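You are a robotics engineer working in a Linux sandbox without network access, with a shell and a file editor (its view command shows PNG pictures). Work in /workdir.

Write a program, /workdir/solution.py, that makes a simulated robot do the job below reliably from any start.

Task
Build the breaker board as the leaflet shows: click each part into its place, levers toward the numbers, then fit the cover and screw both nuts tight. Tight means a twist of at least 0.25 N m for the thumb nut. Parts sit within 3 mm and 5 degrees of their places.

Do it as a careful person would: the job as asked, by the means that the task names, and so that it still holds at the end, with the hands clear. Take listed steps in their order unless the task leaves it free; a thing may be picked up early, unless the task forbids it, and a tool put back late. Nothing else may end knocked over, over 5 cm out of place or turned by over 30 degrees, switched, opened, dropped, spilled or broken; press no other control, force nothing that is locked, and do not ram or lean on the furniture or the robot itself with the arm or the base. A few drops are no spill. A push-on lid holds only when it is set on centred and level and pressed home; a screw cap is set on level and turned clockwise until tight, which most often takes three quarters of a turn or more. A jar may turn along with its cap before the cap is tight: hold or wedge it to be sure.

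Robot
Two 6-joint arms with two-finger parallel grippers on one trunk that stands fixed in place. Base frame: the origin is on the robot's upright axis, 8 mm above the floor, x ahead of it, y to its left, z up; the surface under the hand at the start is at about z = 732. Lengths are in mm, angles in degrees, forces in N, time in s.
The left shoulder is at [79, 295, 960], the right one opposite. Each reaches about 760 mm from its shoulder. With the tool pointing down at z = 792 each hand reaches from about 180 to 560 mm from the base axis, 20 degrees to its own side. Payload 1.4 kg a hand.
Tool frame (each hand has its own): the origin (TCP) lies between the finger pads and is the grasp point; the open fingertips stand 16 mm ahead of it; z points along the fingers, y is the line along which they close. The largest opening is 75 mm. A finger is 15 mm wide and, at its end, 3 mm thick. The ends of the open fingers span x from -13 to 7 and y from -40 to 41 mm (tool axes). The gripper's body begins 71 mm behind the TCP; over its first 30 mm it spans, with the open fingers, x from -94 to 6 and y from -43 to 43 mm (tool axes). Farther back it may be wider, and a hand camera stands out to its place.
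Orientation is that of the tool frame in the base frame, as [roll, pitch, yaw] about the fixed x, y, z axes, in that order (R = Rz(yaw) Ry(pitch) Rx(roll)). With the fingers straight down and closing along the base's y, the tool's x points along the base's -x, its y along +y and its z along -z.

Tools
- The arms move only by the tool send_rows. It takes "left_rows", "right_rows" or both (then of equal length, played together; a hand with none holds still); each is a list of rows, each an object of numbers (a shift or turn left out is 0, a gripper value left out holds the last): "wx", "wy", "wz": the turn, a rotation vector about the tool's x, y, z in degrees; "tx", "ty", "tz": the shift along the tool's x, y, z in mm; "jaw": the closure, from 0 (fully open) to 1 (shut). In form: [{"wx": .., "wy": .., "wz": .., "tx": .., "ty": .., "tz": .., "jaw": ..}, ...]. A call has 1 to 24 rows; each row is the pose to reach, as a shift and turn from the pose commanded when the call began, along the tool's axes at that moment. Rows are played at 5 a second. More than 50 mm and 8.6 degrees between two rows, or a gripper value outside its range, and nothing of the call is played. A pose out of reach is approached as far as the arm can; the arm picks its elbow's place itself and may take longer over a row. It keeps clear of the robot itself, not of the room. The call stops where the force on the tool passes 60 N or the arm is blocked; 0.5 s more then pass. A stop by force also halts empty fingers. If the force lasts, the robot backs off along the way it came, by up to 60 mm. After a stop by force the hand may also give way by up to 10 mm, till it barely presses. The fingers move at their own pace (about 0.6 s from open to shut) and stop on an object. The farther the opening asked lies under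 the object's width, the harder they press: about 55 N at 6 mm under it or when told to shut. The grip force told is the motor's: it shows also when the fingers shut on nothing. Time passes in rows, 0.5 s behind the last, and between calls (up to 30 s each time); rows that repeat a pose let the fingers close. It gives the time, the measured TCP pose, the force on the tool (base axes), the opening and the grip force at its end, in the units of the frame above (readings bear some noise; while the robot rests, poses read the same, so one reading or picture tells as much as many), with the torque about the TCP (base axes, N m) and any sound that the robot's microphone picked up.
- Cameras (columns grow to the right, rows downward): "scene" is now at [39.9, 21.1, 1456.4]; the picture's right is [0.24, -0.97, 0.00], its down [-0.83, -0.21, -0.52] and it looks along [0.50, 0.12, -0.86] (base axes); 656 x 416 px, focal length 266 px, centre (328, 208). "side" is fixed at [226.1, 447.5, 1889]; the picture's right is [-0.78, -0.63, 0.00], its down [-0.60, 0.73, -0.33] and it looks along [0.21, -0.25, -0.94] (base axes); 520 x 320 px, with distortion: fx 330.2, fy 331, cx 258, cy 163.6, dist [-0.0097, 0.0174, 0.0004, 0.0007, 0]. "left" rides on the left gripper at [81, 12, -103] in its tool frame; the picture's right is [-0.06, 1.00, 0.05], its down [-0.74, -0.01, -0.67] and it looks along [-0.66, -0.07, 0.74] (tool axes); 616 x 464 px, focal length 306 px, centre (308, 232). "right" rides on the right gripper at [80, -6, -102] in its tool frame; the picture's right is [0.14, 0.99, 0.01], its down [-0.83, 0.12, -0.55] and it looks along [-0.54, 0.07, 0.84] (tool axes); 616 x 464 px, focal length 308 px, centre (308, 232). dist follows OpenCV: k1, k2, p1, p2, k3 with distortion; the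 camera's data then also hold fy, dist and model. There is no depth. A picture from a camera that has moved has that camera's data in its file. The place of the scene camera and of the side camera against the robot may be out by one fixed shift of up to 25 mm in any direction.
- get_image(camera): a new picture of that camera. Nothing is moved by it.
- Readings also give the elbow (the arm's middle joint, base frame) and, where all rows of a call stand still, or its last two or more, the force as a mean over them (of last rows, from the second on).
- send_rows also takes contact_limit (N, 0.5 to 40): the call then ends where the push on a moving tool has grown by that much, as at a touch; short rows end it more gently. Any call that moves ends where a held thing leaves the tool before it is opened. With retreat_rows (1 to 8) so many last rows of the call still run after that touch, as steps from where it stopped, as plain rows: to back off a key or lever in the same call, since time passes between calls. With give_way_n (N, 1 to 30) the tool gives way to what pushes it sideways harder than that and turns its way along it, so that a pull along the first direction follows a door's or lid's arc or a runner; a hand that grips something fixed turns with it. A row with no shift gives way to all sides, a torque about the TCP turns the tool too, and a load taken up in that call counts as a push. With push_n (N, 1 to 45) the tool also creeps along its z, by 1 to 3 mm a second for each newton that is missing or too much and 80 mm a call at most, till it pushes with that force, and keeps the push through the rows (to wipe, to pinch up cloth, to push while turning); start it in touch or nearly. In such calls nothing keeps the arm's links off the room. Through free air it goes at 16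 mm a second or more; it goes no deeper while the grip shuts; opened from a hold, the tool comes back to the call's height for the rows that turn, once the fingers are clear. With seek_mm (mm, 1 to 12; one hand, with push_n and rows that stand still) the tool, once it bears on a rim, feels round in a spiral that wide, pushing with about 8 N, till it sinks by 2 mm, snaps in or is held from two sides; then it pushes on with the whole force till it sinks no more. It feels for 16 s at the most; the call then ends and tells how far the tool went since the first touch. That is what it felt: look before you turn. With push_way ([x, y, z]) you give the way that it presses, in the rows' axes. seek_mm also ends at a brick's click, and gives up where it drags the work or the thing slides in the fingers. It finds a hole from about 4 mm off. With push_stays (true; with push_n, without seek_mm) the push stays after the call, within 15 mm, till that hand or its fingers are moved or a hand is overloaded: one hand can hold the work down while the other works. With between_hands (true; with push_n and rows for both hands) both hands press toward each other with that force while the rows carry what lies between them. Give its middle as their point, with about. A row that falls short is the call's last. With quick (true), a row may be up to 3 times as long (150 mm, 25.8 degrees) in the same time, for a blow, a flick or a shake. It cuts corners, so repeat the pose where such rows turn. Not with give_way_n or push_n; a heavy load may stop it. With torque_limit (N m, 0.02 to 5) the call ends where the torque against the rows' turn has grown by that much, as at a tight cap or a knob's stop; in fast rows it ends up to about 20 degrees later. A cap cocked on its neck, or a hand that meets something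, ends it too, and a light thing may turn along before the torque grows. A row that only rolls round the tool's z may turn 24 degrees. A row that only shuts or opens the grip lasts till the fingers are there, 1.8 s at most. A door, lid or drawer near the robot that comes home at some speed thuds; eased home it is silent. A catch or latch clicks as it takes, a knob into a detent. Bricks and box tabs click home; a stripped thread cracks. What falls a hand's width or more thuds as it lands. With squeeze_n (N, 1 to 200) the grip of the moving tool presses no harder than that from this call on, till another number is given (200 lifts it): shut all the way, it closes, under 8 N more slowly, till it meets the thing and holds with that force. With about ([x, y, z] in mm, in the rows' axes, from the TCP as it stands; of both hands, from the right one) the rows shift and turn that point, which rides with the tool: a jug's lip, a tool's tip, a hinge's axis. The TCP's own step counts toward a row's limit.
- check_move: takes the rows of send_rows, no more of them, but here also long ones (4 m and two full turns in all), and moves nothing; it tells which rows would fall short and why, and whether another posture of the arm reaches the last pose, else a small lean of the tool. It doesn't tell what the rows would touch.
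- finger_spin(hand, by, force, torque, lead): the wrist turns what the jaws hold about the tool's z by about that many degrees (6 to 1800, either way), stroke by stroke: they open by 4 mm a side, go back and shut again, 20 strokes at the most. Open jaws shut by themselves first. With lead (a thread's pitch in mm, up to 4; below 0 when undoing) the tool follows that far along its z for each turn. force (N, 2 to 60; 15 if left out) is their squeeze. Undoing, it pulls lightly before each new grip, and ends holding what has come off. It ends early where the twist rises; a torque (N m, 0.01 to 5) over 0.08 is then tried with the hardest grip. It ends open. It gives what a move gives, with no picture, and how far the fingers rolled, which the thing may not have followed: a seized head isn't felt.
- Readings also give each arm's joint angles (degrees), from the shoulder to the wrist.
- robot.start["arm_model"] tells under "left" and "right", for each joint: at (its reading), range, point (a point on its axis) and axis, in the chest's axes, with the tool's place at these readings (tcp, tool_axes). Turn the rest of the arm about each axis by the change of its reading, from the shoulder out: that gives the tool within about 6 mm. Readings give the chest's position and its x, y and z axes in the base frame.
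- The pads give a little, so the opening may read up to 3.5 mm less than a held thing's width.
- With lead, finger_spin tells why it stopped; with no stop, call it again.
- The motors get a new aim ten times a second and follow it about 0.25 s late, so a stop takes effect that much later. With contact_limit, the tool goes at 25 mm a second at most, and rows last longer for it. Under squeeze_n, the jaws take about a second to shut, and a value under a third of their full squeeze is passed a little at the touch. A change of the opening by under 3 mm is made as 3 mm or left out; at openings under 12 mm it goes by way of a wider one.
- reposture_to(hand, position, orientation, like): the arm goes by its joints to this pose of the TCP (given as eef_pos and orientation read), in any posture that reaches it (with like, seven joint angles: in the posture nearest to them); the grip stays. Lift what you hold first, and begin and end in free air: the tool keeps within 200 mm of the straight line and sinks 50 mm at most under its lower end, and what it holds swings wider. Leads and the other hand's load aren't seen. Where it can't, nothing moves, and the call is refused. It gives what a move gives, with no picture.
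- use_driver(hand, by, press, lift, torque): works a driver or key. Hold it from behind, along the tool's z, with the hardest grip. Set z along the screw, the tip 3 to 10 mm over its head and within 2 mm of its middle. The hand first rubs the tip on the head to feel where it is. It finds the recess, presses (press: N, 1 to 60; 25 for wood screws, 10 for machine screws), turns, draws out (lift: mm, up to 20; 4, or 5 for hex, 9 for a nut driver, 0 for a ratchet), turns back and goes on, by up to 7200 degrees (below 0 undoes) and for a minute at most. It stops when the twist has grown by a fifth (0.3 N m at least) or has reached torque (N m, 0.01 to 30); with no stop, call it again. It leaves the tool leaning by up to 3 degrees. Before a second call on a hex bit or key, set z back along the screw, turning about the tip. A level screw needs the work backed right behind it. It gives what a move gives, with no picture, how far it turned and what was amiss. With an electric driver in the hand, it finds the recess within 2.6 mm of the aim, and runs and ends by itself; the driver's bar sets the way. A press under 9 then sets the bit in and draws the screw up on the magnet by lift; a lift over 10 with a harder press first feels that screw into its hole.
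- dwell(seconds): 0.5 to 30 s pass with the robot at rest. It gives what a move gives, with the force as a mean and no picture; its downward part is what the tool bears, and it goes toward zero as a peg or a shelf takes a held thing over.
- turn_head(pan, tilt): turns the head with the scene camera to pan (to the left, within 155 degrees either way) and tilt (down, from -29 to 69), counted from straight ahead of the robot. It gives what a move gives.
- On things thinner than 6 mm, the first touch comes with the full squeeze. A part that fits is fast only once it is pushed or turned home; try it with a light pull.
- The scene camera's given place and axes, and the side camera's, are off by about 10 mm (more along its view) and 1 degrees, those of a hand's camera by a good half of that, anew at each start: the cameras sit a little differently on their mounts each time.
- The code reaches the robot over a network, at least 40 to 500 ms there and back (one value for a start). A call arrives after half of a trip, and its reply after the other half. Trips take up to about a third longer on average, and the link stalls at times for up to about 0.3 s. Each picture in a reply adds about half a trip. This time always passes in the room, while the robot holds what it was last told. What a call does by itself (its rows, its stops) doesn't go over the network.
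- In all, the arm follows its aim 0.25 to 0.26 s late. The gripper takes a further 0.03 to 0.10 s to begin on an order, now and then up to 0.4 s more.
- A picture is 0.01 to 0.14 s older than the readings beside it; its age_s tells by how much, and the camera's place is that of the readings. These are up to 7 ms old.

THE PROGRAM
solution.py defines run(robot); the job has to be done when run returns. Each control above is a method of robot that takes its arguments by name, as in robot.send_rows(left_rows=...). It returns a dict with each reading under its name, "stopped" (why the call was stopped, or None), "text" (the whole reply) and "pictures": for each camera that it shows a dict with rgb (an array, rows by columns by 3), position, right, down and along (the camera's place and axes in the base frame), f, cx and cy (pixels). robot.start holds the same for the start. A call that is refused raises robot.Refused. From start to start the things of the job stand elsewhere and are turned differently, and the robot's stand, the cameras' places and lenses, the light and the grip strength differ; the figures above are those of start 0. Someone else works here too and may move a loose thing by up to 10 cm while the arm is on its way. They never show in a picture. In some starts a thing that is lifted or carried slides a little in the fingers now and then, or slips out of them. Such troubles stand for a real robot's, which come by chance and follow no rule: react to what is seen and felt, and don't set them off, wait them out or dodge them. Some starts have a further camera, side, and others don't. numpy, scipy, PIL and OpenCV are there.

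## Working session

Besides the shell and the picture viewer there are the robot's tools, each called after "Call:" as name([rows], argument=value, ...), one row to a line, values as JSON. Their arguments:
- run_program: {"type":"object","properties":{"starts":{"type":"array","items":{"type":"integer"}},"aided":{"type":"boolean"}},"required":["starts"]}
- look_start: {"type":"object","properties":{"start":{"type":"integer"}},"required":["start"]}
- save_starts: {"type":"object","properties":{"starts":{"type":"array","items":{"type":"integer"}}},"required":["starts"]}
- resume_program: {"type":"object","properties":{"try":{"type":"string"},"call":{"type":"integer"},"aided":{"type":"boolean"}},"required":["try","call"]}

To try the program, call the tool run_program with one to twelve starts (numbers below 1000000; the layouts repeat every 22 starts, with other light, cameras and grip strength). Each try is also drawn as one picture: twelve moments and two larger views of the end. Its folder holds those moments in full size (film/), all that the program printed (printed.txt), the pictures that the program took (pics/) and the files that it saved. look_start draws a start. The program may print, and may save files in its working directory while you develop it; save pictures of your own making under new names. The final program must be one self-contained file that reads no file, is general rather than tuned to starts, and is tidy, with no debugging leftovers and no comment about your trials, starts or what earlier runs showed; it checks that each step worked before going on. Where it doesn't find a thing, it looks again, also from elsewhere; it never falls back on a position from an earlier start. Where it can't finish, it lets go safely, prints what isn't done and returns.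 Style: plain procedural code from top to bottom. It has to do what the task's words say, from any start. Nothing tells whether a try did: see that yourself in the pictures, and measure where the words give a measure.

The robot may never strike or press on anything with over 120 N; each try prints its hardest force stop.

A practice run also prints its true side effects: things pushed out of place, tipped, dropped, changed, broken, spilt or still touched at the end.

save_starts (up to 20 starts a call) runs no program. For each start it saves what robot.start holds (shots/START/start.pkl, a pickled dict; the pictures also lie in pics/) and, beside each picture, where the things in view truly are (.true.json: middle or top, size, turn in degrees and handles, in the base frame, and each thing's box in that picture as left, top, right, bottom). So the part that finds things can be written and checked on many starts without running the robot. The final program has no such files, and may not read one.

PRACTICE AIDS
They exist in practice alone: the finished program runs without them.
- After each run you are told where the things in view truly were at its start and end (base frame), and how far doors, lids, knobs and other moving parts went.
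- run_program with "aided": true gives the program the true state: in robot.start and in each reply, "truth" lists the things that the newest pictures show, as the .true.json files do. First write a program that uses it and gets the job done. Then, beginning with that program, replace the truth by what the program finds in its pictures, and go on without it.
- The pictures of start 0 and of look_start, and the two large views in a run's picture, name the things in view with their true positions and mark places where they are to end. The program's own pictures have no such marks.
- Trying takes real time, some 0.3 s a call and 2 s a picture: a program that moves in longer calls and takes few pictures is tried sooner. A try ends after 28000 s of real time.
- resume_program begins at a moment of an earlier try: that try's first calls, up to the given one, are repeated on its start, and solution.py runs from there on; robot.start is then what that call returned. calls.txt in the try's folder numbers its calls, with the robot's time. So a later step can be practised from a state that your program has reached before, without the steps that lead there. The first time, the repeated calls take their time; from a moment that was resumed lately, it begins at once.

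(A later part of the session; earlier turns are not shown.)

```bash
cd /workdir && cat src/30_vision.py src/40_estimate.py
```

```text
# ---------------------------------------------------------------- pictures

def told_pose(picture):
    axes = np.c_[picture['right'], picture['down'], picture['along']]
    return pose(picture['position'], Rotation.from_matrix(axes).as_matrix())


def make_view(picture, white):
    """A picture with its colour cast taken out, and the camera's data."""
    rgb = cv2.GaussianBlur(picture['rgb'].astype(np.float32), (0, 0), 0.6)
    burnt = ramp(rgb.min(2, keepdims=True), 205, 245)
    rgb = (rgb / (white * (1 - burnt) + burnt)).astype(np.float32)
    hue, saturation, value = cv2.split(cv2.cvtColor(cv2.GaussianBlur(rgb, (0, 0), 0.6), cv2.COLOR_RGB2HSV))
    return Record(rgb=rgb, hue=hue, saturation=saturation * value / (value + 4), value=value, maps={},
                  told=told_pose(picture), f=picture['f'],
                  centre=np.array([picture['cx'], picture['cy']]) - 0.5, free=np.ones(value.shape, np.float32),
                  table=(30.0, 0.38, 110.0))


def project(view, points):
    return view.f * points[..., :2] / np.maximum(points[..., 2:], 5) + view.centre


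def sample(image, pixels):
    pixels = np.asarray(pixels, np.float32)
    grid = pixels if pixels.ndim == 3 else pixels[None]
    out = cv2.remap(image, np.ascontiguousarray(grid), None, cv2.INTER_LINEAR)
    return out if pixels.ndim == 3 else out[0]


def fill(image, pixels, value):
    hull = cv2.convexHull(np.round(np.clip(pixels, -4000, 4000) * 16).astype(np.int32))
    cv2.fillConvexPoly(image, hull, value, cv2.LINE_8, 4)


def learn_table(view, where):
    chosen = (where > 0) & (np.abs(wrap(view.hue - 32)) < 35) & (view.saturation > 0.12)
    if chosen.sum() > 500:
        hue, saturation, value = (layer[chosen][::7] for layer in (view.hue, view.saturation, view.value))
        view.table = (float(np.median(wrap(hue))), float(np.median(saturation)), float(np.median(value)))
    view.maps = {}


def likeness(view, paint):
    """How well each pixel fits a paint, from 0 to 1."""
    if paint in view.maps:
        return view.maps[paint]
    name, sat = PAINTS[paint], view.saturation
    table_hue, table_sat, table_value = view.table
    light = view.value / table_value

    def tint(hue, width, pale, full):
        return ramp(np.abs(wrap(view.hue - hue)), width + 7, width) * ramp(sat, pale, full)

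    strong = max(table_sat + 0.08, 0.46)
    plain = ramp(sat * ramp(np.abs(wrap(view.hue - table_hue)), 90, 40), 0.75 * table_sat, 0.35 * table_sat)
    plain = plain * ramp(sat, 0.40, 0.24)
    if name == 'table':
        out = tint(table_hue, 22, 0.35 * table_sat, 0.75 * table_sat) * ramp(sat, table_sat + 0.3, table_sat + 0.14)
    elif name == 'grey':
        out = plain * ramp(light, 0.42, 0.65)
    elif name == 'white':
        out = plain * ramp(light, 0.5, 1.35)
    elif name == 'slate':
        out = plain * ramp(light, 0.3, 0.6)
    elif name == 'steel':
        out = plain * ramp(light, 0.25, 0.5)
    elif name == 'black':
        out = ramp(light, 0.75, 0.4) * ramp(sat * light, 0.17, 0.08)
    elif name in ('brass', 'brass top'):
        out = tint(42, 24, 0.2, 0.35) * ramp(sat * view.hue - table_sat * table_hue, -9, 10)
    elif name == 'hole':
        out = ramp(view.value / (cv2.morphologyEx(view.value, cv2.MORPH_CLOSE, np.ones((21, 21))) + 1), 1.15, 0.6)
    else:
        out = tint(*{'red': (0, 15, strong, strong + 0.14), 'orange': (22, 8, strong, strong + 0.16),
                     'yellow': (49, 11, strong, strong + 0.16), 'green': (132, 30, 0.22, 0.4),
                     'blue': (222, 17, 0.3, 0.48), 'purple': (272, 19, 0.24, 0.4)}[name])
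    view.maps[paint] = out.astype(np.float32)
    return view.maps[paint]


def soft_likeness(view, paint, blur):
    if (paint, blur) not in view.maps:
        width = (2 * blur + 1,) * 2
        view.maps[paint, blur] = cv2.blur(cv2.blur(likeness(view, paint), width), width)
    return view.maps[paint, blur]


def facing_edges(shape, eye):
    """Edge points that the shape itself doesn't hide: rows, places, the way across and the paints on both sides."""
    E = shape.edges
    sight = unit(E[:, :3] - eye)
    first, second = (sight * E[:, 6:9]).sum(1) < 0, (sight * E[:, 9:12]).sum(1) < 0
    rows = np.flatnonzero(first | second | ~E[:, 6:9].any(1))
    E, sight, crease = E[rows], sight[rows], (first & second)[rows]
    outward = unit(E[:, 6:9] + E[:, 9:12])
    across = unit(np.cross(E[:, 3:6], sight))
    across *= np.where((across * outward).sum(1) < 0, -1, 1)[:, None]
    X = E[:, :3] + E[:, 12:13] * np.where(crease[:, None], outward, across)
    if shape.low is None:
        return rows, X, across, np.outer(shape.paint, np.ones(len(X), int))
    aside = across * (0.2 + 0.45 * E[:, 12:13])
    depth, solid, face = (a.reshape(2, -1) for a in cast(shape, eye, np.r_[X - aside, X + aside] - eye))
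    depth = (depth - 1) * size(X - eye)
    paint = np.where(solid < 0, 0, shape.paint[solid])
    slack = 1.5 + 1.5 * E[:, 12]
    keep = (solid == E[:, 13]).any(0) & (depth.min(0) > -slack) & (solid[0] >= 0)
    keep &= (paint[0] != paint[1]) | (face[0] != face[1]) | (np.abs(depth[0] - depth[1]) > 4 * slack)
    keep &= ~(crease & (solid[0] == solid[1]) & (E[:, 12] > 0.7)) & (paint != PAINTS.index('black')).any(0)
    return rows[keep], X[keep], across[keep], paint[:, keep]


def visible_edges(view, shape, T, others=(), masked=True):
    """The shape's edges that show at the pose T in the camera's frame; others may hide them."""
    rows, X, across, paint = facing_edges(shape, inv(T)[:3, 3] / S.scale)
    Y = carry(T, X * S.scale)
    pixel = project(view, Y)
    keep = (Y[:, 2] > 30) & (np.abs(pixel - view.centre) < view.centre - 3).all(1)
    if masked and keep.any():
        keep &= sample(view.free, pixel) > 0.99
    for other, place in others:
        if keep.any():
            back = inv(place)
            keep[keep] = cast(other, back[:3, 3] / S.scale, Y[keep] @ back[:3, :3].T / S.scale)[0] > 0.995
    X, Y, pixel = X[keep] * S.scale, Y[keep], pixel[keep]
    normal = across[keep] @ T[:3, :3].T
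    slope = across[keep] * (view.f / Y[:, 2] / size(normal[:, :2]))[:, None]
    return Record(rows=rows[keep], X=X, Y=Y, pixel=pixel, normal=unit(normal[:, :2]), paint=paint[:, keep],
                  J=np.c_[slope, np.radians(np.cross(X, slope))])


def edge_points(view, edges, reach):
    """For each edge, its three likeliest offsets in pixels and how much each counts."""
    steps = np.arange(-reach - 2, reach + 2.01, 0.5)
    grid = edges.pixel[:, None] + steps[:, None] * edges.normal[:, None]
    along = edges.normal[:, None, ::-1] * [1, -1]
    colour = sum(sample(view.rgb, grid + k * along) for k in (-1, 0, 1)) / 3
    rise = size(colour[:, 2:] - colour[:, :-2])
    fit = np.zeros((2,) + grid.shape[:2])
    for paint in np.unique(edges.paint):
        rows = (edges.paint == paint).any(0)
        values = sample(likeness(view, paint), grid[rows])
        for side in (0, 1):
            fit[side, edges.paint[side] == paint] = values[edges.paint[side, rows] == paint]
    outside = edges.paint[1] == 0
    fit[1, outside] = np.maximum(fit[1, outside], 1 - 0.7 * fit[0, outside])
    before, peak, after = rise[:, 2:-4], rise[:, 3:-3], rise[:, 4:-2]
    value = colour.mean(2)
    contrast = peak / (value[:, 4:-4] + 25)
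    worth = ramp(contrast, 0.015, 0.09) * (0.2 + 0.8 * fit[0, :, :-8]) * (0.2 + 0.8 * fit[1, :, 8:])
    shade = np.select([edges.paint == PAINTS.index('black'), edges.paint == PAINTS.index('white')], [-1, 1])
    wrong = (shade[1] - shade[0])[:, None] * (value[:, 5:-3] - value[:, 3:-5]) < 0
    worth *= np.where(wrong, np.where(outside[:, None], 0.6, 0.05), 1) * (peak >= before) * (peak > after)
    worth *= sample(view.free, grid[:, 4:-4]) > 0.99
    offset = steps[4:-4] + np.clip(0.25 * (before - after) / np.minimum(before - 2 * peak + after, -1e-6), -0.3, 0.3)
    best = np.argsort(-worth * (1 - 0.4 * np.abs(offset) / reach), 1)[:, :3]
    return np.take_along_axis(offset, best, 1), np.take_along_axis(worth, best, 1)


def rough_fit(view, shape, T, doubt, others=()):
    """Searches the poses that the doubt (a twist's covariance) allows for the best match of paints."""
    values, vectors = np.linalg.eigh(doubt)
    root = vectors * np.sqrt(np.maximum(values, 1e-12))
    tries = S.random.normal(size=(1200, 6)) * 1.25
    tries[0] = 0
    best, blur = np.zeros(6), None
    for _ in range(6):
        now = T @ nudge(root @ best)
        edges = visible_edges(view, shape, now, others, masked=False)
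        rows = np.flatnonzero(edges.paint[0] != edges.paint[1])
        if len(rows) < 8:
            break
        rows = S.random.permutation(rows)[:150]
        X, Y, normal, paints = edges.X[rows], edges.Y[rows], edges.normal[rows], edges.paint[:, rows]
        if blur is None:
            blur = min(np.median(size(edges.J @ root)) / 2.5, np.ptp(edges.pixel, axis=0).min() / 8, 7)
        width = int(max(1, round(blur)))
        moves = [project(view, carry(now @ nudge(0.01 * way), X)) - edges.pixel[rows] for way in root.T]
        pixel = (project(view, Y) + np.tensordot(tries - best, 100 * np.array(moves), 1)).astype(np.float32)
        gain = np.zeros(pixel.shape[:2], np.float32)
        for paint in np.unique(paints):
            use = (paints == paint).any(0)
            step = (normal[use] * (width + 0.7) * np.where(paints[0, use] == paint, -1, 1)[:, None]).astype(np.float32)
            image = soft_likeness(view, paint, width)
            gain[:, use] += sample(image, pixel[:, use] + step) - sample(image, pixel[:, use] - step)
        free = sample(view.free, pixel)
        score = (gain * free + 0.15 * (1 - free)).mean(1) - 0.004 * (tries ** 2).sum(1)
        elite = tries[np.argsort(-score)[:25]]
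        best = elite[0]
        spread = np.linalg.cholesky(np.cov(elite.T) + 1e-5 * np.eye(6))
        tries = elite[S.random.integers(0, 25, 400) ** 2 // 25] + 0.6 * S.random.normal(size=(400, 6)) @ spread.T
        tries[0] = best
        blur *= 0.65
    return T @ nudge(root @ best)


def fine_fit(view, shape, T, expected, doubt, others=()):
    """Draws the shape's edges onto the picture's. Gives the pose, what the edges tell and how many agree."""
    prior = inv(doubt + 1e-8 * np.eye(6))
    for reach, widths in ((5, (3.0, 2.2, 1.6, 1.2)), (3, (1.2, 0.9, 0.7, 0.7))):
        edges = visible_edges(view, shape, T, others)
        if len(edges.rows) < 10:
            return None
        offsets, worth = edge_points(view, edges, reach)
        each, step, off = np.arange(len(offsets)), np.zeros(6), twist(inv(expected) @ T)
        trust = 4 / (1 + len(each) / 60)
        for width in widths:
            miss = offsets - (edges.J @ step)[:, None]
            weights = worth / (1 + (miss / width) ** 2) ** 2
            choice = weights.argmax(1)
            weight, offset = weights[each, choice], offsets[each, choice]
            H, g = trust * (edges.J.T * weight) @ edges.J, trust * edges.J.T @ (weight * offset)
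            step = np.linalg.solve(H + prior, g - prior @ off)
        T = T @ nudge(step)
    miss = offset - edges.J @ step
    agree = ramp(worth[each, choice], 0.05, 0.4) * ramp(np.abs(miss), 1.6, 0.7)
    telling = np.where(edges.paint[0] != edges.paint[1], 1, 0.3)
    off = twist(inv(expected) @ T)
    return Record(T=T, scale=S.scale, H=H, g=g - H @ step, match=agree @ telling / telling.sum(), count=telling.sum(),
                  strain=off @ prior @ off, edges=edges, miss=miss, weight=weight)


def fit_shape(view, shape, T, doubt, others=(), good=0.7):
    """The best fit near the pose T in the camera's frame, or None where too little shows."""
    fits = [fine_fit(view, shape, T, T, doubt, others)]
    for _ in range(2):
        if fits[-1] is not None and fits[-1].match > good:
            break
        fits.append(fine_fit(view, shape, rough_fit(view, shape, T, doubt, others), T, doubt, others))
        good -= 0.1
    fits = [fit for fit in fits if fit is not None]
    return max(fits, key=lambda fit: fit.match * fit.count / (fit.count + 10) - 0.002 * fit.strain, default=None)


# ---------------------------------------------------------------- one joint estimate of arms, cameras and things
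# A frame is a pose together with the slopes of its twist against all unknowns.

DRIFT = np.array([1.2, 1.2, 1.2, 0.3, 0.3, 0.3])
FIT_FLOOR = np.diag([0.15, 0.15, 0.15, 0.06, 0.06, 0.06]) ** 2


def add_unknown(value, doubts):
    known = len(S.doubt)
    item = Record(value=value, first=value, doubts=np.array(doubts), at=np.arange(known, known + len(doubts)))
    S.doubt = np.pad(S.doubt, (0, len(doubts)))
    S.doubt[item.at, item.at] = np.square(doubts)
    S.unknowns.append(item)
    return item


def add_doubt(item, doubt):
    S.doubt[np.ix_(item.at, item.at)] += doubt


def fade(item, part):
    S.doubt[item.at] *= part
    S.doubt[:, item.at] *= part


def spread(T, doubts):
    """The covariance of independent doubts along the axes of the frame T."""
    root = adjoint(T) * doubts
    return root @ root.T


def chain(frame, T, item=None):
    slopes = adjoint(inv(T)) @ frame[1]
    if item is not None:
        slopes[:, item.at] += np.eye(6)
    return frame[0] @ T, slopes


def relative(first, second):
    T = inv(first[0]) @ second[0]
    return T, second[1] - adjoint(inv(T)) @ first[1]


def doubt_of(frame):
    return frame[1] @ S.doubt @ frame[1].T


def bend_terms(hand, q):
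    """How offsets and sag under the arm's weight add to the joints' readings."""
    return np.c_[np.eye(6), np.diag(weight_torques(hand, q) - [0, 7, 5, 0, 0, 0])[:, 1:5]]


def true_tool(hand, q):
    arm = S.arms[hand]
    return forward(hand, q + bend_terms(hand, q) @ arm.bend.value) @ arm.drift.value


def joints_for(hand, T):
    """The readings at which the tool truly has the pose T."""
    arm = S.arms[hand]
    q = inverse(hand, T @ inv(arm.drift.value))
    return q - bend_terms(hand, q - bend_terms(hand, q) @ arm.bend.value) @ arm.bend.value


def tool_of(hand):
    return true_tool(hand, S.arms[hand].q)


def frame_of(name):
    """The frame of the table, of a hand's tool or of a thing."""
    slopes = np.zeros((6, len(S.doubt)))
    if not isinstance(name, str):
        return chain(frame_of(name.parent), name.place.value, name.place)
    if name == 'table':
        slopes[2, S.table.at] = 1
        return shift(0, 0, table_z()), slopes
    arm = S.arms[name]
    slopes[:, arm.bend.at] = jacobian(name, arm.q) @ bend_terms(name, arm.q)
    slopes[:, arm.drift.at] = np.eye(6)
    return tool_of(name), slopes


def table_z():
    return float(S.table.value[0])


def pose_of(name):
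    if not isinstance(name, str):
        return pose_of(name.parent) @ name.place.value
    return shift(0, 0, table_z()) if name == 'table' else tool_of(name)


def middle_of(thing):
    return carry(pose_of(thing), thing.shape.middle * S.scale)


def seen_from(view, name):
    """A frame in the camera's; a kit that is larger than thought seems nearer."""
    mount = S.arms[view.hand].mount
    T, slopes = relative(chain(frame_of(view.hand), mount.value, mount), frame_of(name))
    if not isinstance(name, str):
        slopes[:3, S.size.at[0]] = -T[:3, 3] @ T[:3, :3] / S.scale
    return T, slopes


def camera_of(view):
    return true_tool(view.hand, view.q) @ S.arms[view.hand].mount.value


def amend(change):
    for item in S.unknowns:
        item.value = item.value @ nudge(change[item.at]) if item.value.ndim == 2 else item.value + change[item.at]
    S.scale = float(S.size.value[0])


def learn(slopes, weight, pull, floor=0.0):
    """A Kalman step for a measurement that is given by its weight matrix and its pull."""
    lever = S.doubt @ slopes.T
    gain = lever @ inv(np.eye(len(slopes)) + weight @ (slopes @ lever + floor))
    S.doubt -= gain @ weight @ lever.T
    S.doubt = (S.doubt + S.doubt.T) / 2
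    amend(gain @ pull)


def learn_fit(frame, fit, trust=1.0):
    learn(frame[1], trust * fit.H, trust * (fit.H @ twist(inv(frame[0]) @ fit.T) + fit.g), FIT_FLOOR)


def note_travel(arm, q):
    """What the arm's model misses changes as the arm moves."""
    way = size(q - arm.q)
    kept = np.exp(-way / 60 - 0.025 * min(way, 1))
    fade(arm.drift, kept)
    add_doubt(arm.drift, np.diag((1 - kept ** 2) * DRIFT ** 2))
    arm.drift.value = nudge(kept * twist(arm.drift.value))
    arm.q = q


def level_doubt(thing, T, along, turning, upward=0.05, tipping=0.05):
    """Doubt about a thing at the pose T that lies mostly in the level."""
    return spread(pose(thing.shape.middle * S.scale, T[:3, :3].T), [along, along, upward, tipping, tipping, turning])


def assign(thing, parent, T, doubt):
    """Starts a thing's estimate anew, at the pose T on its parent."""
    thing.parent, thing.place.value = parent, T
    fade(thing.place, 0)
    add_doubt(thing.place, doubt)


def add_thing(kind):
    thing = Record(number=len(S.things), kind=kind, shape=S.shapes[kind], parent=None, tried=0.0,
                   place=add_unknown(np.eye(4), np.ones(6)))
    S.things.append(thing)
    return thing


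def known_things():
    return [thing for thing in S.things if thing.parent is not None]


# ---------------------------------------------------------------- looking

def take_view(hand, picture=None):
    arm = S.arms[hand]
    picture = picture or S.robot.get_image(camera=hand)['pictures'][hand]
    body = np.median(picture['rgb'][-24:, 150:450].reshape(-1, 3), 0) + 1.0
    arm.casts.append(body / body.mean())
    view = make_view(picture, np.median(arm.casts[:12], 0))
    view.hand, view.q, view.fits = hand, arm.q, []
    mask_grippers(view)
    learn_table(view, view.free)
    return view


def mask_grippers(view):
    for hand in HANDS:
        T = inv(camera_of(view)) @ tool_of(hand)
        for hull in gripper_hulls(S.arms[hand].gap):
            points = carry(T, hull)
            if points[:, 2].min() > 5:
                fill(view.free, project(view, points), 0)
    margin = int(np.clip(5 + 8 * np.sqrt(S.doubt[(S.arms[view.hand].mount.at[0],) * 2]), 5, 35)) | 1
    view.free = cv2.erode(view.free, np.ones((margin, margin)))


def learn_mount(view):
    """Finds how the camera truly sits, by the hand's own open fingers."""
    bare = Record(**{**vars(view), 'free': np.ones_like(view.free)})
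    frame, shape = seen_from(view, view.hand), finger_shape(S.arms[view.hand].gap)
    shape.edges[:, :3] /= S.scale
    fit = fit_shape(bare, shape, frame[0], doubt_of(frame) + 4 * FIT_FLOOR, good=0.9)
    if fit is not None and fit.match > 0.7:
        view.fits.append((view.hand, fit))
        learn_fit(frame, fit, 0.5)


def in_sight(view, T, shape):
    points = carry(T, np.r_[shape.box, [shape.middle]] * S.scale)
    return ((points[:, 2] > 30) & (np.abs(project(view, points) - view.centre) < view.centre).all(1)).any()


def well_in_sight(view, thing):
    T = inv(camera_of(view)) @ pose_of(thing)
    shown = visible_edges(view, thing.shape, T, hiding(view, thing, T))
    return len(shown.rows) > 0.8 * len(facing_edges(thing.shape, inv(T)[:3, 3] / S.scale)[0])


def things_in_sight(view):
    back = inv(camera_of(view))
    placed = [(thing, back @ pose_of(thing)) for thing in known_things()]
    return [(thing, T) for thing, T in placed if thing.kind in ('plate', 'cover') or in_sight(view, T, thing.shape)]


def hiding(view, thing, T):
    """Shapes and poses of the other things that may stand before one at the pose T in the camera's frame."""
    def cone(shape, place):
        middle = carry(place, shape.middle * S.scale)
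        return unit(middle), np.arcsin(min(1, S.scale * size(shape.box[0] - shape.middle) / size(middle)))
    way, width = cone(thing.shape, T)
    cones = [(other.shape, place, *cone(other.shape, place)) for other, place in things_in_sight(view) if other is not thing]
    return [(shape, place) for shape, place, to, half in cones if np.arccos(min(1, to @ way)) < width + half]


def match_thing(view, thing):
    frame = seen_from(view, thing)
    return fit_shape(view, thing.shape, frame[0], 2 * doubt_of(frame) + 9 * FIT_FLOOR, hiding(view, thing, frame[0]))


def convincing(fit):
    return fit is not None and fit.count > 12 and fit.match > 0.43 + 2 / fit.count + 0.008 * fit.strain and fit.strain < 30


def track(view, thing):
    """Refines the estimate by a thing that is where it was thought to be; tells whether it is."""
    fit = match_thing(view, thing)
    found = convincing(fit)
    note_fit(view, thing, fit, found)  #DEV
    if found:
        learn_fit(seen_from(view, thing), fit, 0.4)
    return found


def look(hand, wanted=(), landmarks=2):
    """Takes a picture and refines the estimate by the wanted things and by a few more."""
    view = take_view(hand)
    near = sorted(things_in_sight(view), key=lambda item: size(item[1][:3, 3]) - 150 * (item[0].kind == 'plate'))
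    for thing, _ in near[:landmarks + 3]:
        if landmarks and thing.kind != 'nut' and thing.parent not in HANDS and thing not in wanted:
            landmarks -= track(view, thing)
    view.found = [thing for thing in wanted if track(view, thing)]
    return view
```

```bash
cd /workdir && cat src/50_motion.py src/70_handling.py
```

```text
# ---------------------------------------------------------------- moving

STIFFNESS = np.radians([78.0, 78.0, 78.0, 10.5, 10.5, 10.5])
BACKLASH = np.array([0.11, 0, 0, 0.1, 0.17, 0.08])
SAG_MOST = np.array([0.4, 1.5, 1.5, 3.0, 3.0, 1.0])
AIM_LOW, AIM_HIGH = np.array([-120, -80, -68, -87, -87, -117]), np.array([120, 115, 84, 87, 87, 117])


class Setback(Exception):
    """A step didn't go as planned."""


def read_pose(reply, hand):
    return pose(reply[hand + '_eef_pos'], Rotation.from_euler('xyz', reply[hand + '_orientation'], degrees=True).as_matrix())


def note_reply(reply):
    for hand, arm in S.arms.items():
        q = inverse(hand, read_pose(reply, hand))
        note_travel(arm, np.clip(arm.q, q - BACKLASH, q + BACKLASH))
        arm.gap, arm.force = reply[hand + '_finger_gap'], np.array(reply[hand + '_wrist_force'])
    S.reply = reply
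    return reply


def friction(hand, q):
    """How far each joint trails its aim: the part that follows its motion, and the steady part."""
    load = weight_torques(hand, q)
    return (np.array([0.4, 1.25 + 0.13 * (max(load[1], 3) - 9), 0.9, 1.25, 1.3, 0.9]),
            np.array([0, -0.27, -0.2, 0, 0, 0]) + S.arms[hand].sag)


def straining(hand, q, force, point=(0, 0, 0)):
    """How far the joints' aims must lie ahead for the tool to bear on a point of its frame with a force."""
    force = forward(hand, q)[:3, :3].T @ force
    slopes = adjoint(inv(pose(point))) @ jacobian(hand, q)
    return np.degrees(slopes[:3].T @ force) / 1000 / STIFFNESS


def realign(hand):
    """Makes the arm's aim known again after a move was cut short."""
    S.arms[hand].aim = read_pose(S.reply, hand)
    with suppress(S.robot.Refused):
        note_reply(S.robot.reposture_to(hand=hand, position=S.reply[hand + '_eef_pos'],
                                        orientation=S.reply[hand + '_orientation'], like=S.reply[hand + '_joint angles']))


def play(aims, gaps=None, rest=2, **options):
    """Plays rows of joint aims for one hand or both, then some rows of rest; long steps are divided."""
    poses = {hand: [S.arms[hand].aim] for hand in aims}
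    for i in range(max(len(rows) for rows in aims.values()) + rest):
        steps = {hand: (poses[hand][-1], forward(hand, rows[min(i, len(rows) - 1)].clip(AIM_LOW, AIM_HIGH)))
                 for hand, rows in aims.items()}
        changes = [twist(inv(A) @ B) for A, B in steps.values()]
        longest = max(max(size(change[:3]) / 49, size(change[3:]) / 8.4) for change in changes)
        parts = 1 + int(longest / (3 if options.get('quick') else 1))
        for hand, (A, B) in steps.items():
            poses[hand] += [between(A, B, (k + 1) / parts) for k in range(parts)]
    for first in range(1, len(poses[hand]), 24):
        rows = {}
        for hand in aims:
            back, jaw = inv(S.arms[hand].aim), {'jaw': float(1 - gaps[hand] / 75)} if gaps else {}
            rows[hand + '_rows'] = [dict(zip(('tx', 'ty', 'tz', 'wx', 'wy', 'wz'), twist(back @ T).round(6).tolist()), **jaw)
                                    for T in poses[hand][first:first + 24]]
        reply = note_reply(S.robot.send_rows(**rows, **options))
        if reply['stopped'] or 'out of reach' in reply['text']:
            log('CUT', brief(reply))  #DEV
            for hand in aims:
                realign(hand)
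            raise Setback('a move was cut short')
        for hand in aims:
            S.arms[hand].aim = poses[hand][first:first + 24][-1]
    return reply


def lead(hand, path):
    """Aims that run ahead of a path of joint angles by what friction holds back."""
    path = np.array([S.arms[hand].q, *path])
    aims = []
    for i in range(1, len(path)):
        drag, sag = friction(hand, path[i])
        way = path[min(i + 1, len(path) - 1)] - path[max(0, min(i - 1, len(path) - 3))]
        aims.append(path[i] + sag + drag * np.clip(way / 0.08, -1, 1))
    return aims


def line(hand, start, end, step):
    change = twist(inv(start) @ end)
    count = 1 + int(max(size(change[:3]) / step, size(change[3:]) / min(7, step / 3)))
    return [joints_for(hand, between(start, end, (i + 1) / count)) for i in range(count)]


def swing(start, end):
    count = 1 + int(np.abs(end - start).max() / 6)
    return list(np.linspace(start, end, count + 1)[1:])


def glide(hand, T, step=15.0, gap=None):
    play({hand: lead(hand, line(hand, tool_of(hand), T, step))}, None if gap is None else {hand: gap})


def relax(hand):
    """Sets the aim where the arm rests, so that it strains against nothing."""
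    arm = S.arms[hand]
    start, end = inverse(hand, arm.aim), arm.q + friction(hand, arm.q)[1]
    play({hand: swing(start, end)})


def settle(hand, T, within=1.0, point=(0, 0, 8), upward=2.0, turning=1.0, drop=0.0, tries=6):
    """Brings a point of the tool to its place in the pose T, moving as few joints as will do. With a drop
    it stops that much higher, where the shoulder alone will bring it down. Gives the number of moves."""
    arm = S.arms[hand]
    level = adjoint(inv(pose(point, T[:3, :3].T)))
    if drop:
        arc = level @ jacobian(hand, arm.q)[:, 1]
        level[:2] -= np.outer(arc[:2] / arc[2], level[2])
    level /= np.array([within, within, upward, 1.3, 1.3, turning])[:, None]
    choices = np.array(list(np.ndindex((2,) * 6))[1:], bool)
    for attempt in range(tries):
        miss = level @ twist(inv(tool_of(hand)) @ T) + [0, 0, drop / upward, 0, 0, 0]
        log('  settle', np.round(miss, 1), arm.sag)  #DEV
        if max(size(miss[:2]), *np.abs(miss[2:])) < 1:
            return attempt
        slopes, steps = level @ jacobian(hand, arm.q), np.zeros(choices.shape)
        for step, moving in zip(steps, choices):
            step[moving] = np.linalg.lstsq(slopes[:, moving], miss, rcond=None)[0]
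        scatter = (size(slopes.T) * size(inv(jacobian(hand, arm.q)) * [1.2, 1.2, 1.2, 0.1, 0.1, 0.1])) ** 2
        step = steps[np.argmin(size(steps @ slopes.T - miss) ** 2 + 0.1 * choices @ scatter)]
        goal = arm.q + step
        drag, sag = friction(hand, goal)
        play({hand: [goal + sag + np.sign(step) * (drag - 0.05)]})
        log('  stepped', step, goal - arm.q)  #DEV
        arm.sag = np.clip(arm.sag + np.where(step != 0, 0.3 * np.clip(goal - arm.q, -1.5, 1.5), 0), -SAG_MOST, SAG_MOST)
    return tries


def bear_down(hand, depth, point, aside=None):
    """Lowers the tool by the shoulder alone, while the wrist may draw it aside."""
    arm = S.arms[hand]
    slopes = adjoint(inv(pose(point, tool_of(hand)[:3, :3].T))) @ jacobian(hand, arm.q)
    drag, sag = friction(hand, arm.q)
    down = np.eye(6)[1] * (drag[1] - depth / slopes[2, 1])
    if aside is None:
        aims = np.linspace(np.eye(6)[1] * drag[1], down, 2 + int(depth / 4))[1:]
    else:
        step = np.r_[0, 0, 0, np.linalg.solve(slopes[[0, 1, 5], 3:], aside)]
        step += drag * np.clip(2.5 * step / np.abs(step).max(), -1, 1)
        aims = np.linspace(down + 0.3 * step, down + step, 8)
    play({hand: list(arm.q + sag + aims)})


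def set_jaws(hand, gap, squeeze=200):
    note_reply(S.robot.send_rows(**{hand + '_rows': [{'jaw': float(1 - gap / 75)}]}, squeeze_n=squeeze))
    return S.arms[hand].gap
# ---------------------------------------------------------------- carrying things

def load_of(hand):
    return next((thing for thing in S.things if thing.parent == hand), None)


def raised(hand, T, height=CARRY_HEIGHT):
    """The tool pose T, lifted till the gripper and its load are this high over the table."""
    middles, radii = gripper_balls(hand, 60.0)
    lowest, load = (carry(T, middles)[:, 2] - radii).min(), load_of(hand)
    if load:
        lowest = min(lowest, outline(load, T @ load.place.value)[:, 2].min())
    return shift(0, 0, max(0, table_z() + height - lowest)) @ T


def go(hand, T, gap=None):
    """Goes up, over all things and down to the tool pose T."""
    start, end = raised(hand, tool_of(hand)), raised(hand, T)
    across = [raised(hand, true_tool(hand, q)) for q in swing(joints_for(hand, start), joints_for(hand, end))]
    path = line(hand, tool_of(hand), start, 22) + [joints_for(hand, step) for step in across] + line(hand, end, T, 18)
    play({hand: lead(hand, path)}, None if gap is None else {hand: gap})


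def park(hand):
    frames = links(hand, S.arms[hand].q)
    if min(frames[k][1, 3] * SIDE[hand] for k in (3, 6)) < 310:
        go(hand, tool_down((290, 380 * SIDE[hand], table_z() + 230), 20 * SIDE[hand]))


def travel(hand, T, gap=None):
    park(OTHER[hand])
    go(hand, T, gap)


def sight(hand, thing, needed=True):
    """Makes sure that a loose thing is still where it was."""
    view = look(hand, [thing], 1)
    if not view.found and (needed or well_in_sight(view, thing)):
        S.doubted.append(thing)
        raise Setback(f"the {thing.kind} isn't where it was")


def reach_round(hand, thing, grip):
    """Lowers the open fingers on both sides of a thing."""
    grips = grips_of(thing)

    def over(height):
        return shift(0, 0, height) @ pose_of(thing) @ grips.tools[grip]

    alike = np.abs((grips.tools - grips.tools[grip]) * [1, 1, 1, 0.03]).max((1, 2)) < 0.2
    thing.tried = thing.tried + 3 * np.outer(np.array(HANDS) == hand, alike)
    go(hand, raised(hand, over(0)), opening_for(grips.widths[grip]))
    sight(hand, thing, needed=False)
    hover = outline(thing)[:, 2].max() - over(0)[2, 3] + 28
    glide(hand, over(hover))
    sight(hand, thing)
    settle(hand, over(hover), 3, upward=6, turning=2.5, tries=3)
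    glide(hand, over(8), 8)
    look(hand, [thing], 0)
    settle(hand, over(0), 1.5, upward=3, turning=1.5, drop=7, tries=4)
    bear_down(hand, tool_of(hand)[2, 3] - over(0)[2, 3], (0, 0, 8))
    relax(hand)
    log('  round', thing.kind, twist(inv(over(0)) @ tool_of(hand)))  #DEV


def pinch(hand, thing, grip):
    width = grips_of(thing).widths[grip]
    log('  pinch', thing.kind, width, set_jaws(hand, 0))  #DEV
    if not -5 < set_jaws(hand, 0) - width < 2.5:
        S.doubted.append(thing)
        raise Setback(f"the fingers didn't get the {thing.kind}")


def take(hand, thing, grip):
    """Shuts the fingers, which draws the thing square between them."""
    pinch(hand, thing, grip)
    tool = grips_of(thing).tools[grip]
    miss = twist(inv(tool_of(hand)) @ pose_of(thing) @ tool) * [1, 0, 1, 0, 1, 0]
    assign(thing, hand, nudge(miss) @ inv(tool), spread(tool, [1.5, 0.7, 1.5, 1.5, 2, 1.5]))
    thing.grip = grip


def watch_load(hand, also=()):
    """Sees how the load sits in the fingers now; it may have slid."""
    load = load_of(hand)
    tool = inv(load.place.value)
    if S.arms[hand].gap < grips_of(load).widths[load.grip] - 6:
        raise Setback(f'the {load.kind} slipped')
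    add_doubt(load.place, spread(tool, [0.2, 0.1, 0.2, 0.2, 0.4, 0.2]))
    view = look(hand, [load, *also], 0)
    if load not in view.found:
        add_doubt(load.place, spread(tool, [4, 0.5, 4, 1, 8, 1]))
        if not track(view, load):
            raise Setback(f"the {load.kind} can't be made out in the fingers")
    return view


def pick(hand, thing, grip):
    park(OTHER[hand])
    reach_round(hand, thing, grip)
    thing.origin = pose_of(thing)
    take(hand, thing, grip)
    glide(hand, raised(hand, tool_of(hand)), 18)
    watch_load(hand)
    log('  held', twist(thing.place.value @ grips_of(thing).tools[grip]))  #DEV


def laid(thing, T):
    """The pose on the table in which a thing comes to rest from the pose T."""
    rest = rest_of(thing, T)
    A = T @ inv(rest)
    return shift(*carry(T, thing.shape.middle * S.scale)[:2], 0) @ rot(2, bearing(A[:2, 0] + [A[1, 1], -A[0, 1]])) @ rest


def leave(thing, T, along, turning):
    T = laid(thing, T)
    assign(thing, 'table', T, level_doubt(thing, T, along, turning))


def let_go(hand, width):
    relax(hand)
    set_jaws(hand, opening_for(width))


def withdraw(hand, thing, gap=None):
    """Lifts the hand off a thing and sees how it was left."""
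    glide(hand, shift(0, 0, 45) @ tool_of(hand))
    found = gap is None and look(hand, [thing], 1).found
    glide(hand, raised(hand, tool_of(hand)), 25, gap)
    if not found:
        sight(hand, thing)


def put_down(hand, spot):
    thing = load_of(hand)

    def over(height):
        return shift(0, 0, table_z() + height) @ laid(thing, spot) @ inv(thing.place.value)

    travel(hand, raised(hand, over(0)))
    watch_load(hand)
    glide(hand, over(12))
    look(hand, [thing], 1)
    middle = carry(thing.place.value, thing.shape.middle * S.scale)
    settle(hand, over(0), 4, middle, upward=5, turning=3, drop=10, tries=2)
    bear_down(hand, outline(thing)[:, 2].min() - table_z() + 3, middle)
    let_go(hand, S.arms[hand].gap)
    leave(thing, pose_of(thing), 3, 3)
    withdraw(hand, thing)


def draw(thing, grips, end):
    """Draws a large thing over the table with one hand or both."""
    for hand in HANDS:
        park(hand)
    for hand, grip in grips.items():
        reach_round(hand, thing, grip)
    for hand, grip in grips.items():
        pinch(hand, thing, grip)
    stops = [pose_of(thing)] + slide_path(thing, pose_of(thing), end)
    holds = {hand: inv(stops[0]) @ tool_of(hand) for hand in grips}
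    path = [shift(0, 0, 2) @ between(A, B, part) for A, B in zip(stops, stops[1:]) for part in (0.5, 1)]
    try:
        play({hand: lead(hand, [joints_for(hand, T @ hold) for T in path]) for hand, hold in holds.items()})
    finally:
        poses = [tool_of(hand) @ inv(hold) for hand, hold in holds.items()]
        leave(thing, between(poses[0], poses[-1], 0.5), 5, 3)
    for hand, grip in grips.items():
        let_go(hand, grips_of(thing).widths[grip])
    for hand in grips:
        glide(hand, raised(hand, tool_of(hand), CARRY_HEIGHT + 20))
    for hand in grips:
        sight(hand, thing)


def rake(hand, thing, hold, tip, way):
    """Draws a thing along under the shut fingertips."""
    def over(height):
        return shift(0, 0, height) @ pose_of(thing) @ hold

    travel(hand, raised(hand, over(0)), 75)
    sight(hand, thing, needed=False)
    glide(hand, over(55))
    sight(hand, thing)
    glide(hand, over(14), 8, 0)
    look(hand, [thing], 0)
    settle(hand, over(0), 2, tip, upward=5, turning=4, drop=12, tries=4)
    bear_down(hand, tool_of(hand)[2, 3] - over(0)[2, 3] + 6, tip)
    path = line(hand, tool_of(hand), pose(way) @ tool_of(hand), 8)
    forces = [(0, 0, -2.5), (0, 0, -5)] + [2 * unit(way) - (0, 0, 5)] * len(path)
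    path = [S.arms[hand].q] * 2 + path
    leave(thing, pose(way) @ pose_of(thing), 10, 12)
    play({hand: [aim + straining(hand, q, force, tip) for aim, q, force in zip(lead(hand, path), path, forces)]})
    withdraw(hand, thing, 75)


def pass_over(giver, seats):
    """Hands a bar to the other hand, which takes it by its flanks."""
    thing, taker = load_of(giver), OTHER[giver]
    grips, held = grips_of(thing), inv(thing.place.value)
    cost, grip, meeting = plan_passing(thing, seats)
    log('  meeting', cost, grip)  #DEV
    if np.isinf(cost):
        raise Setback(f"the hands can't meet at the {thing.kind}")

    def before(distance):
        return pose_of(thing) @ grips.tools[grip] @ shift(0, 0, -distance)

    travel(giver, shift(0, 90 * SIDE[giver], 0) @ meeting @ held @ shift(0, 0, -30))
    go(taker, shift(0, 50 * SIDE[taker], 0) @ meeting @ grips.tools[grip] @ shift(0, 0, -60), opening_for(grips.widths[grip]))
    glide(giver, meeting @ held)
    settle(giver, meeting @ held, 8, upward=8, turning=3, tries=1)
    relax(giver)
    watch_load(giver)
    for distance, within in ((60, 8), (30, 2), (0, 1.5)):
        glide(taker, before(distance), 10)
        if not look(taker, [thing], 0).found and distance == 30:
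            raise Setback(f"the {thing.kind} can't be made out in the other hand")
        if distance < 60:
            settle(taker, before(distance), within, upward=within, turning=1.5, tries=4)
    relax(taker)
    take(taker, thing, grip)
    let_go(giver, S.arms[giver].gap)
    glide(giver, tool_of(giver) @ shift(0, 0, -50), 10)
    glide(giver, shift(0, 60 * SIDE[giver], 0) @ tool_of(giver), 30)
    park(giver)
    watch_load(taker)
    log('  held', twist(thing.place.value @ grips.tools[grip]))  #DEV
```

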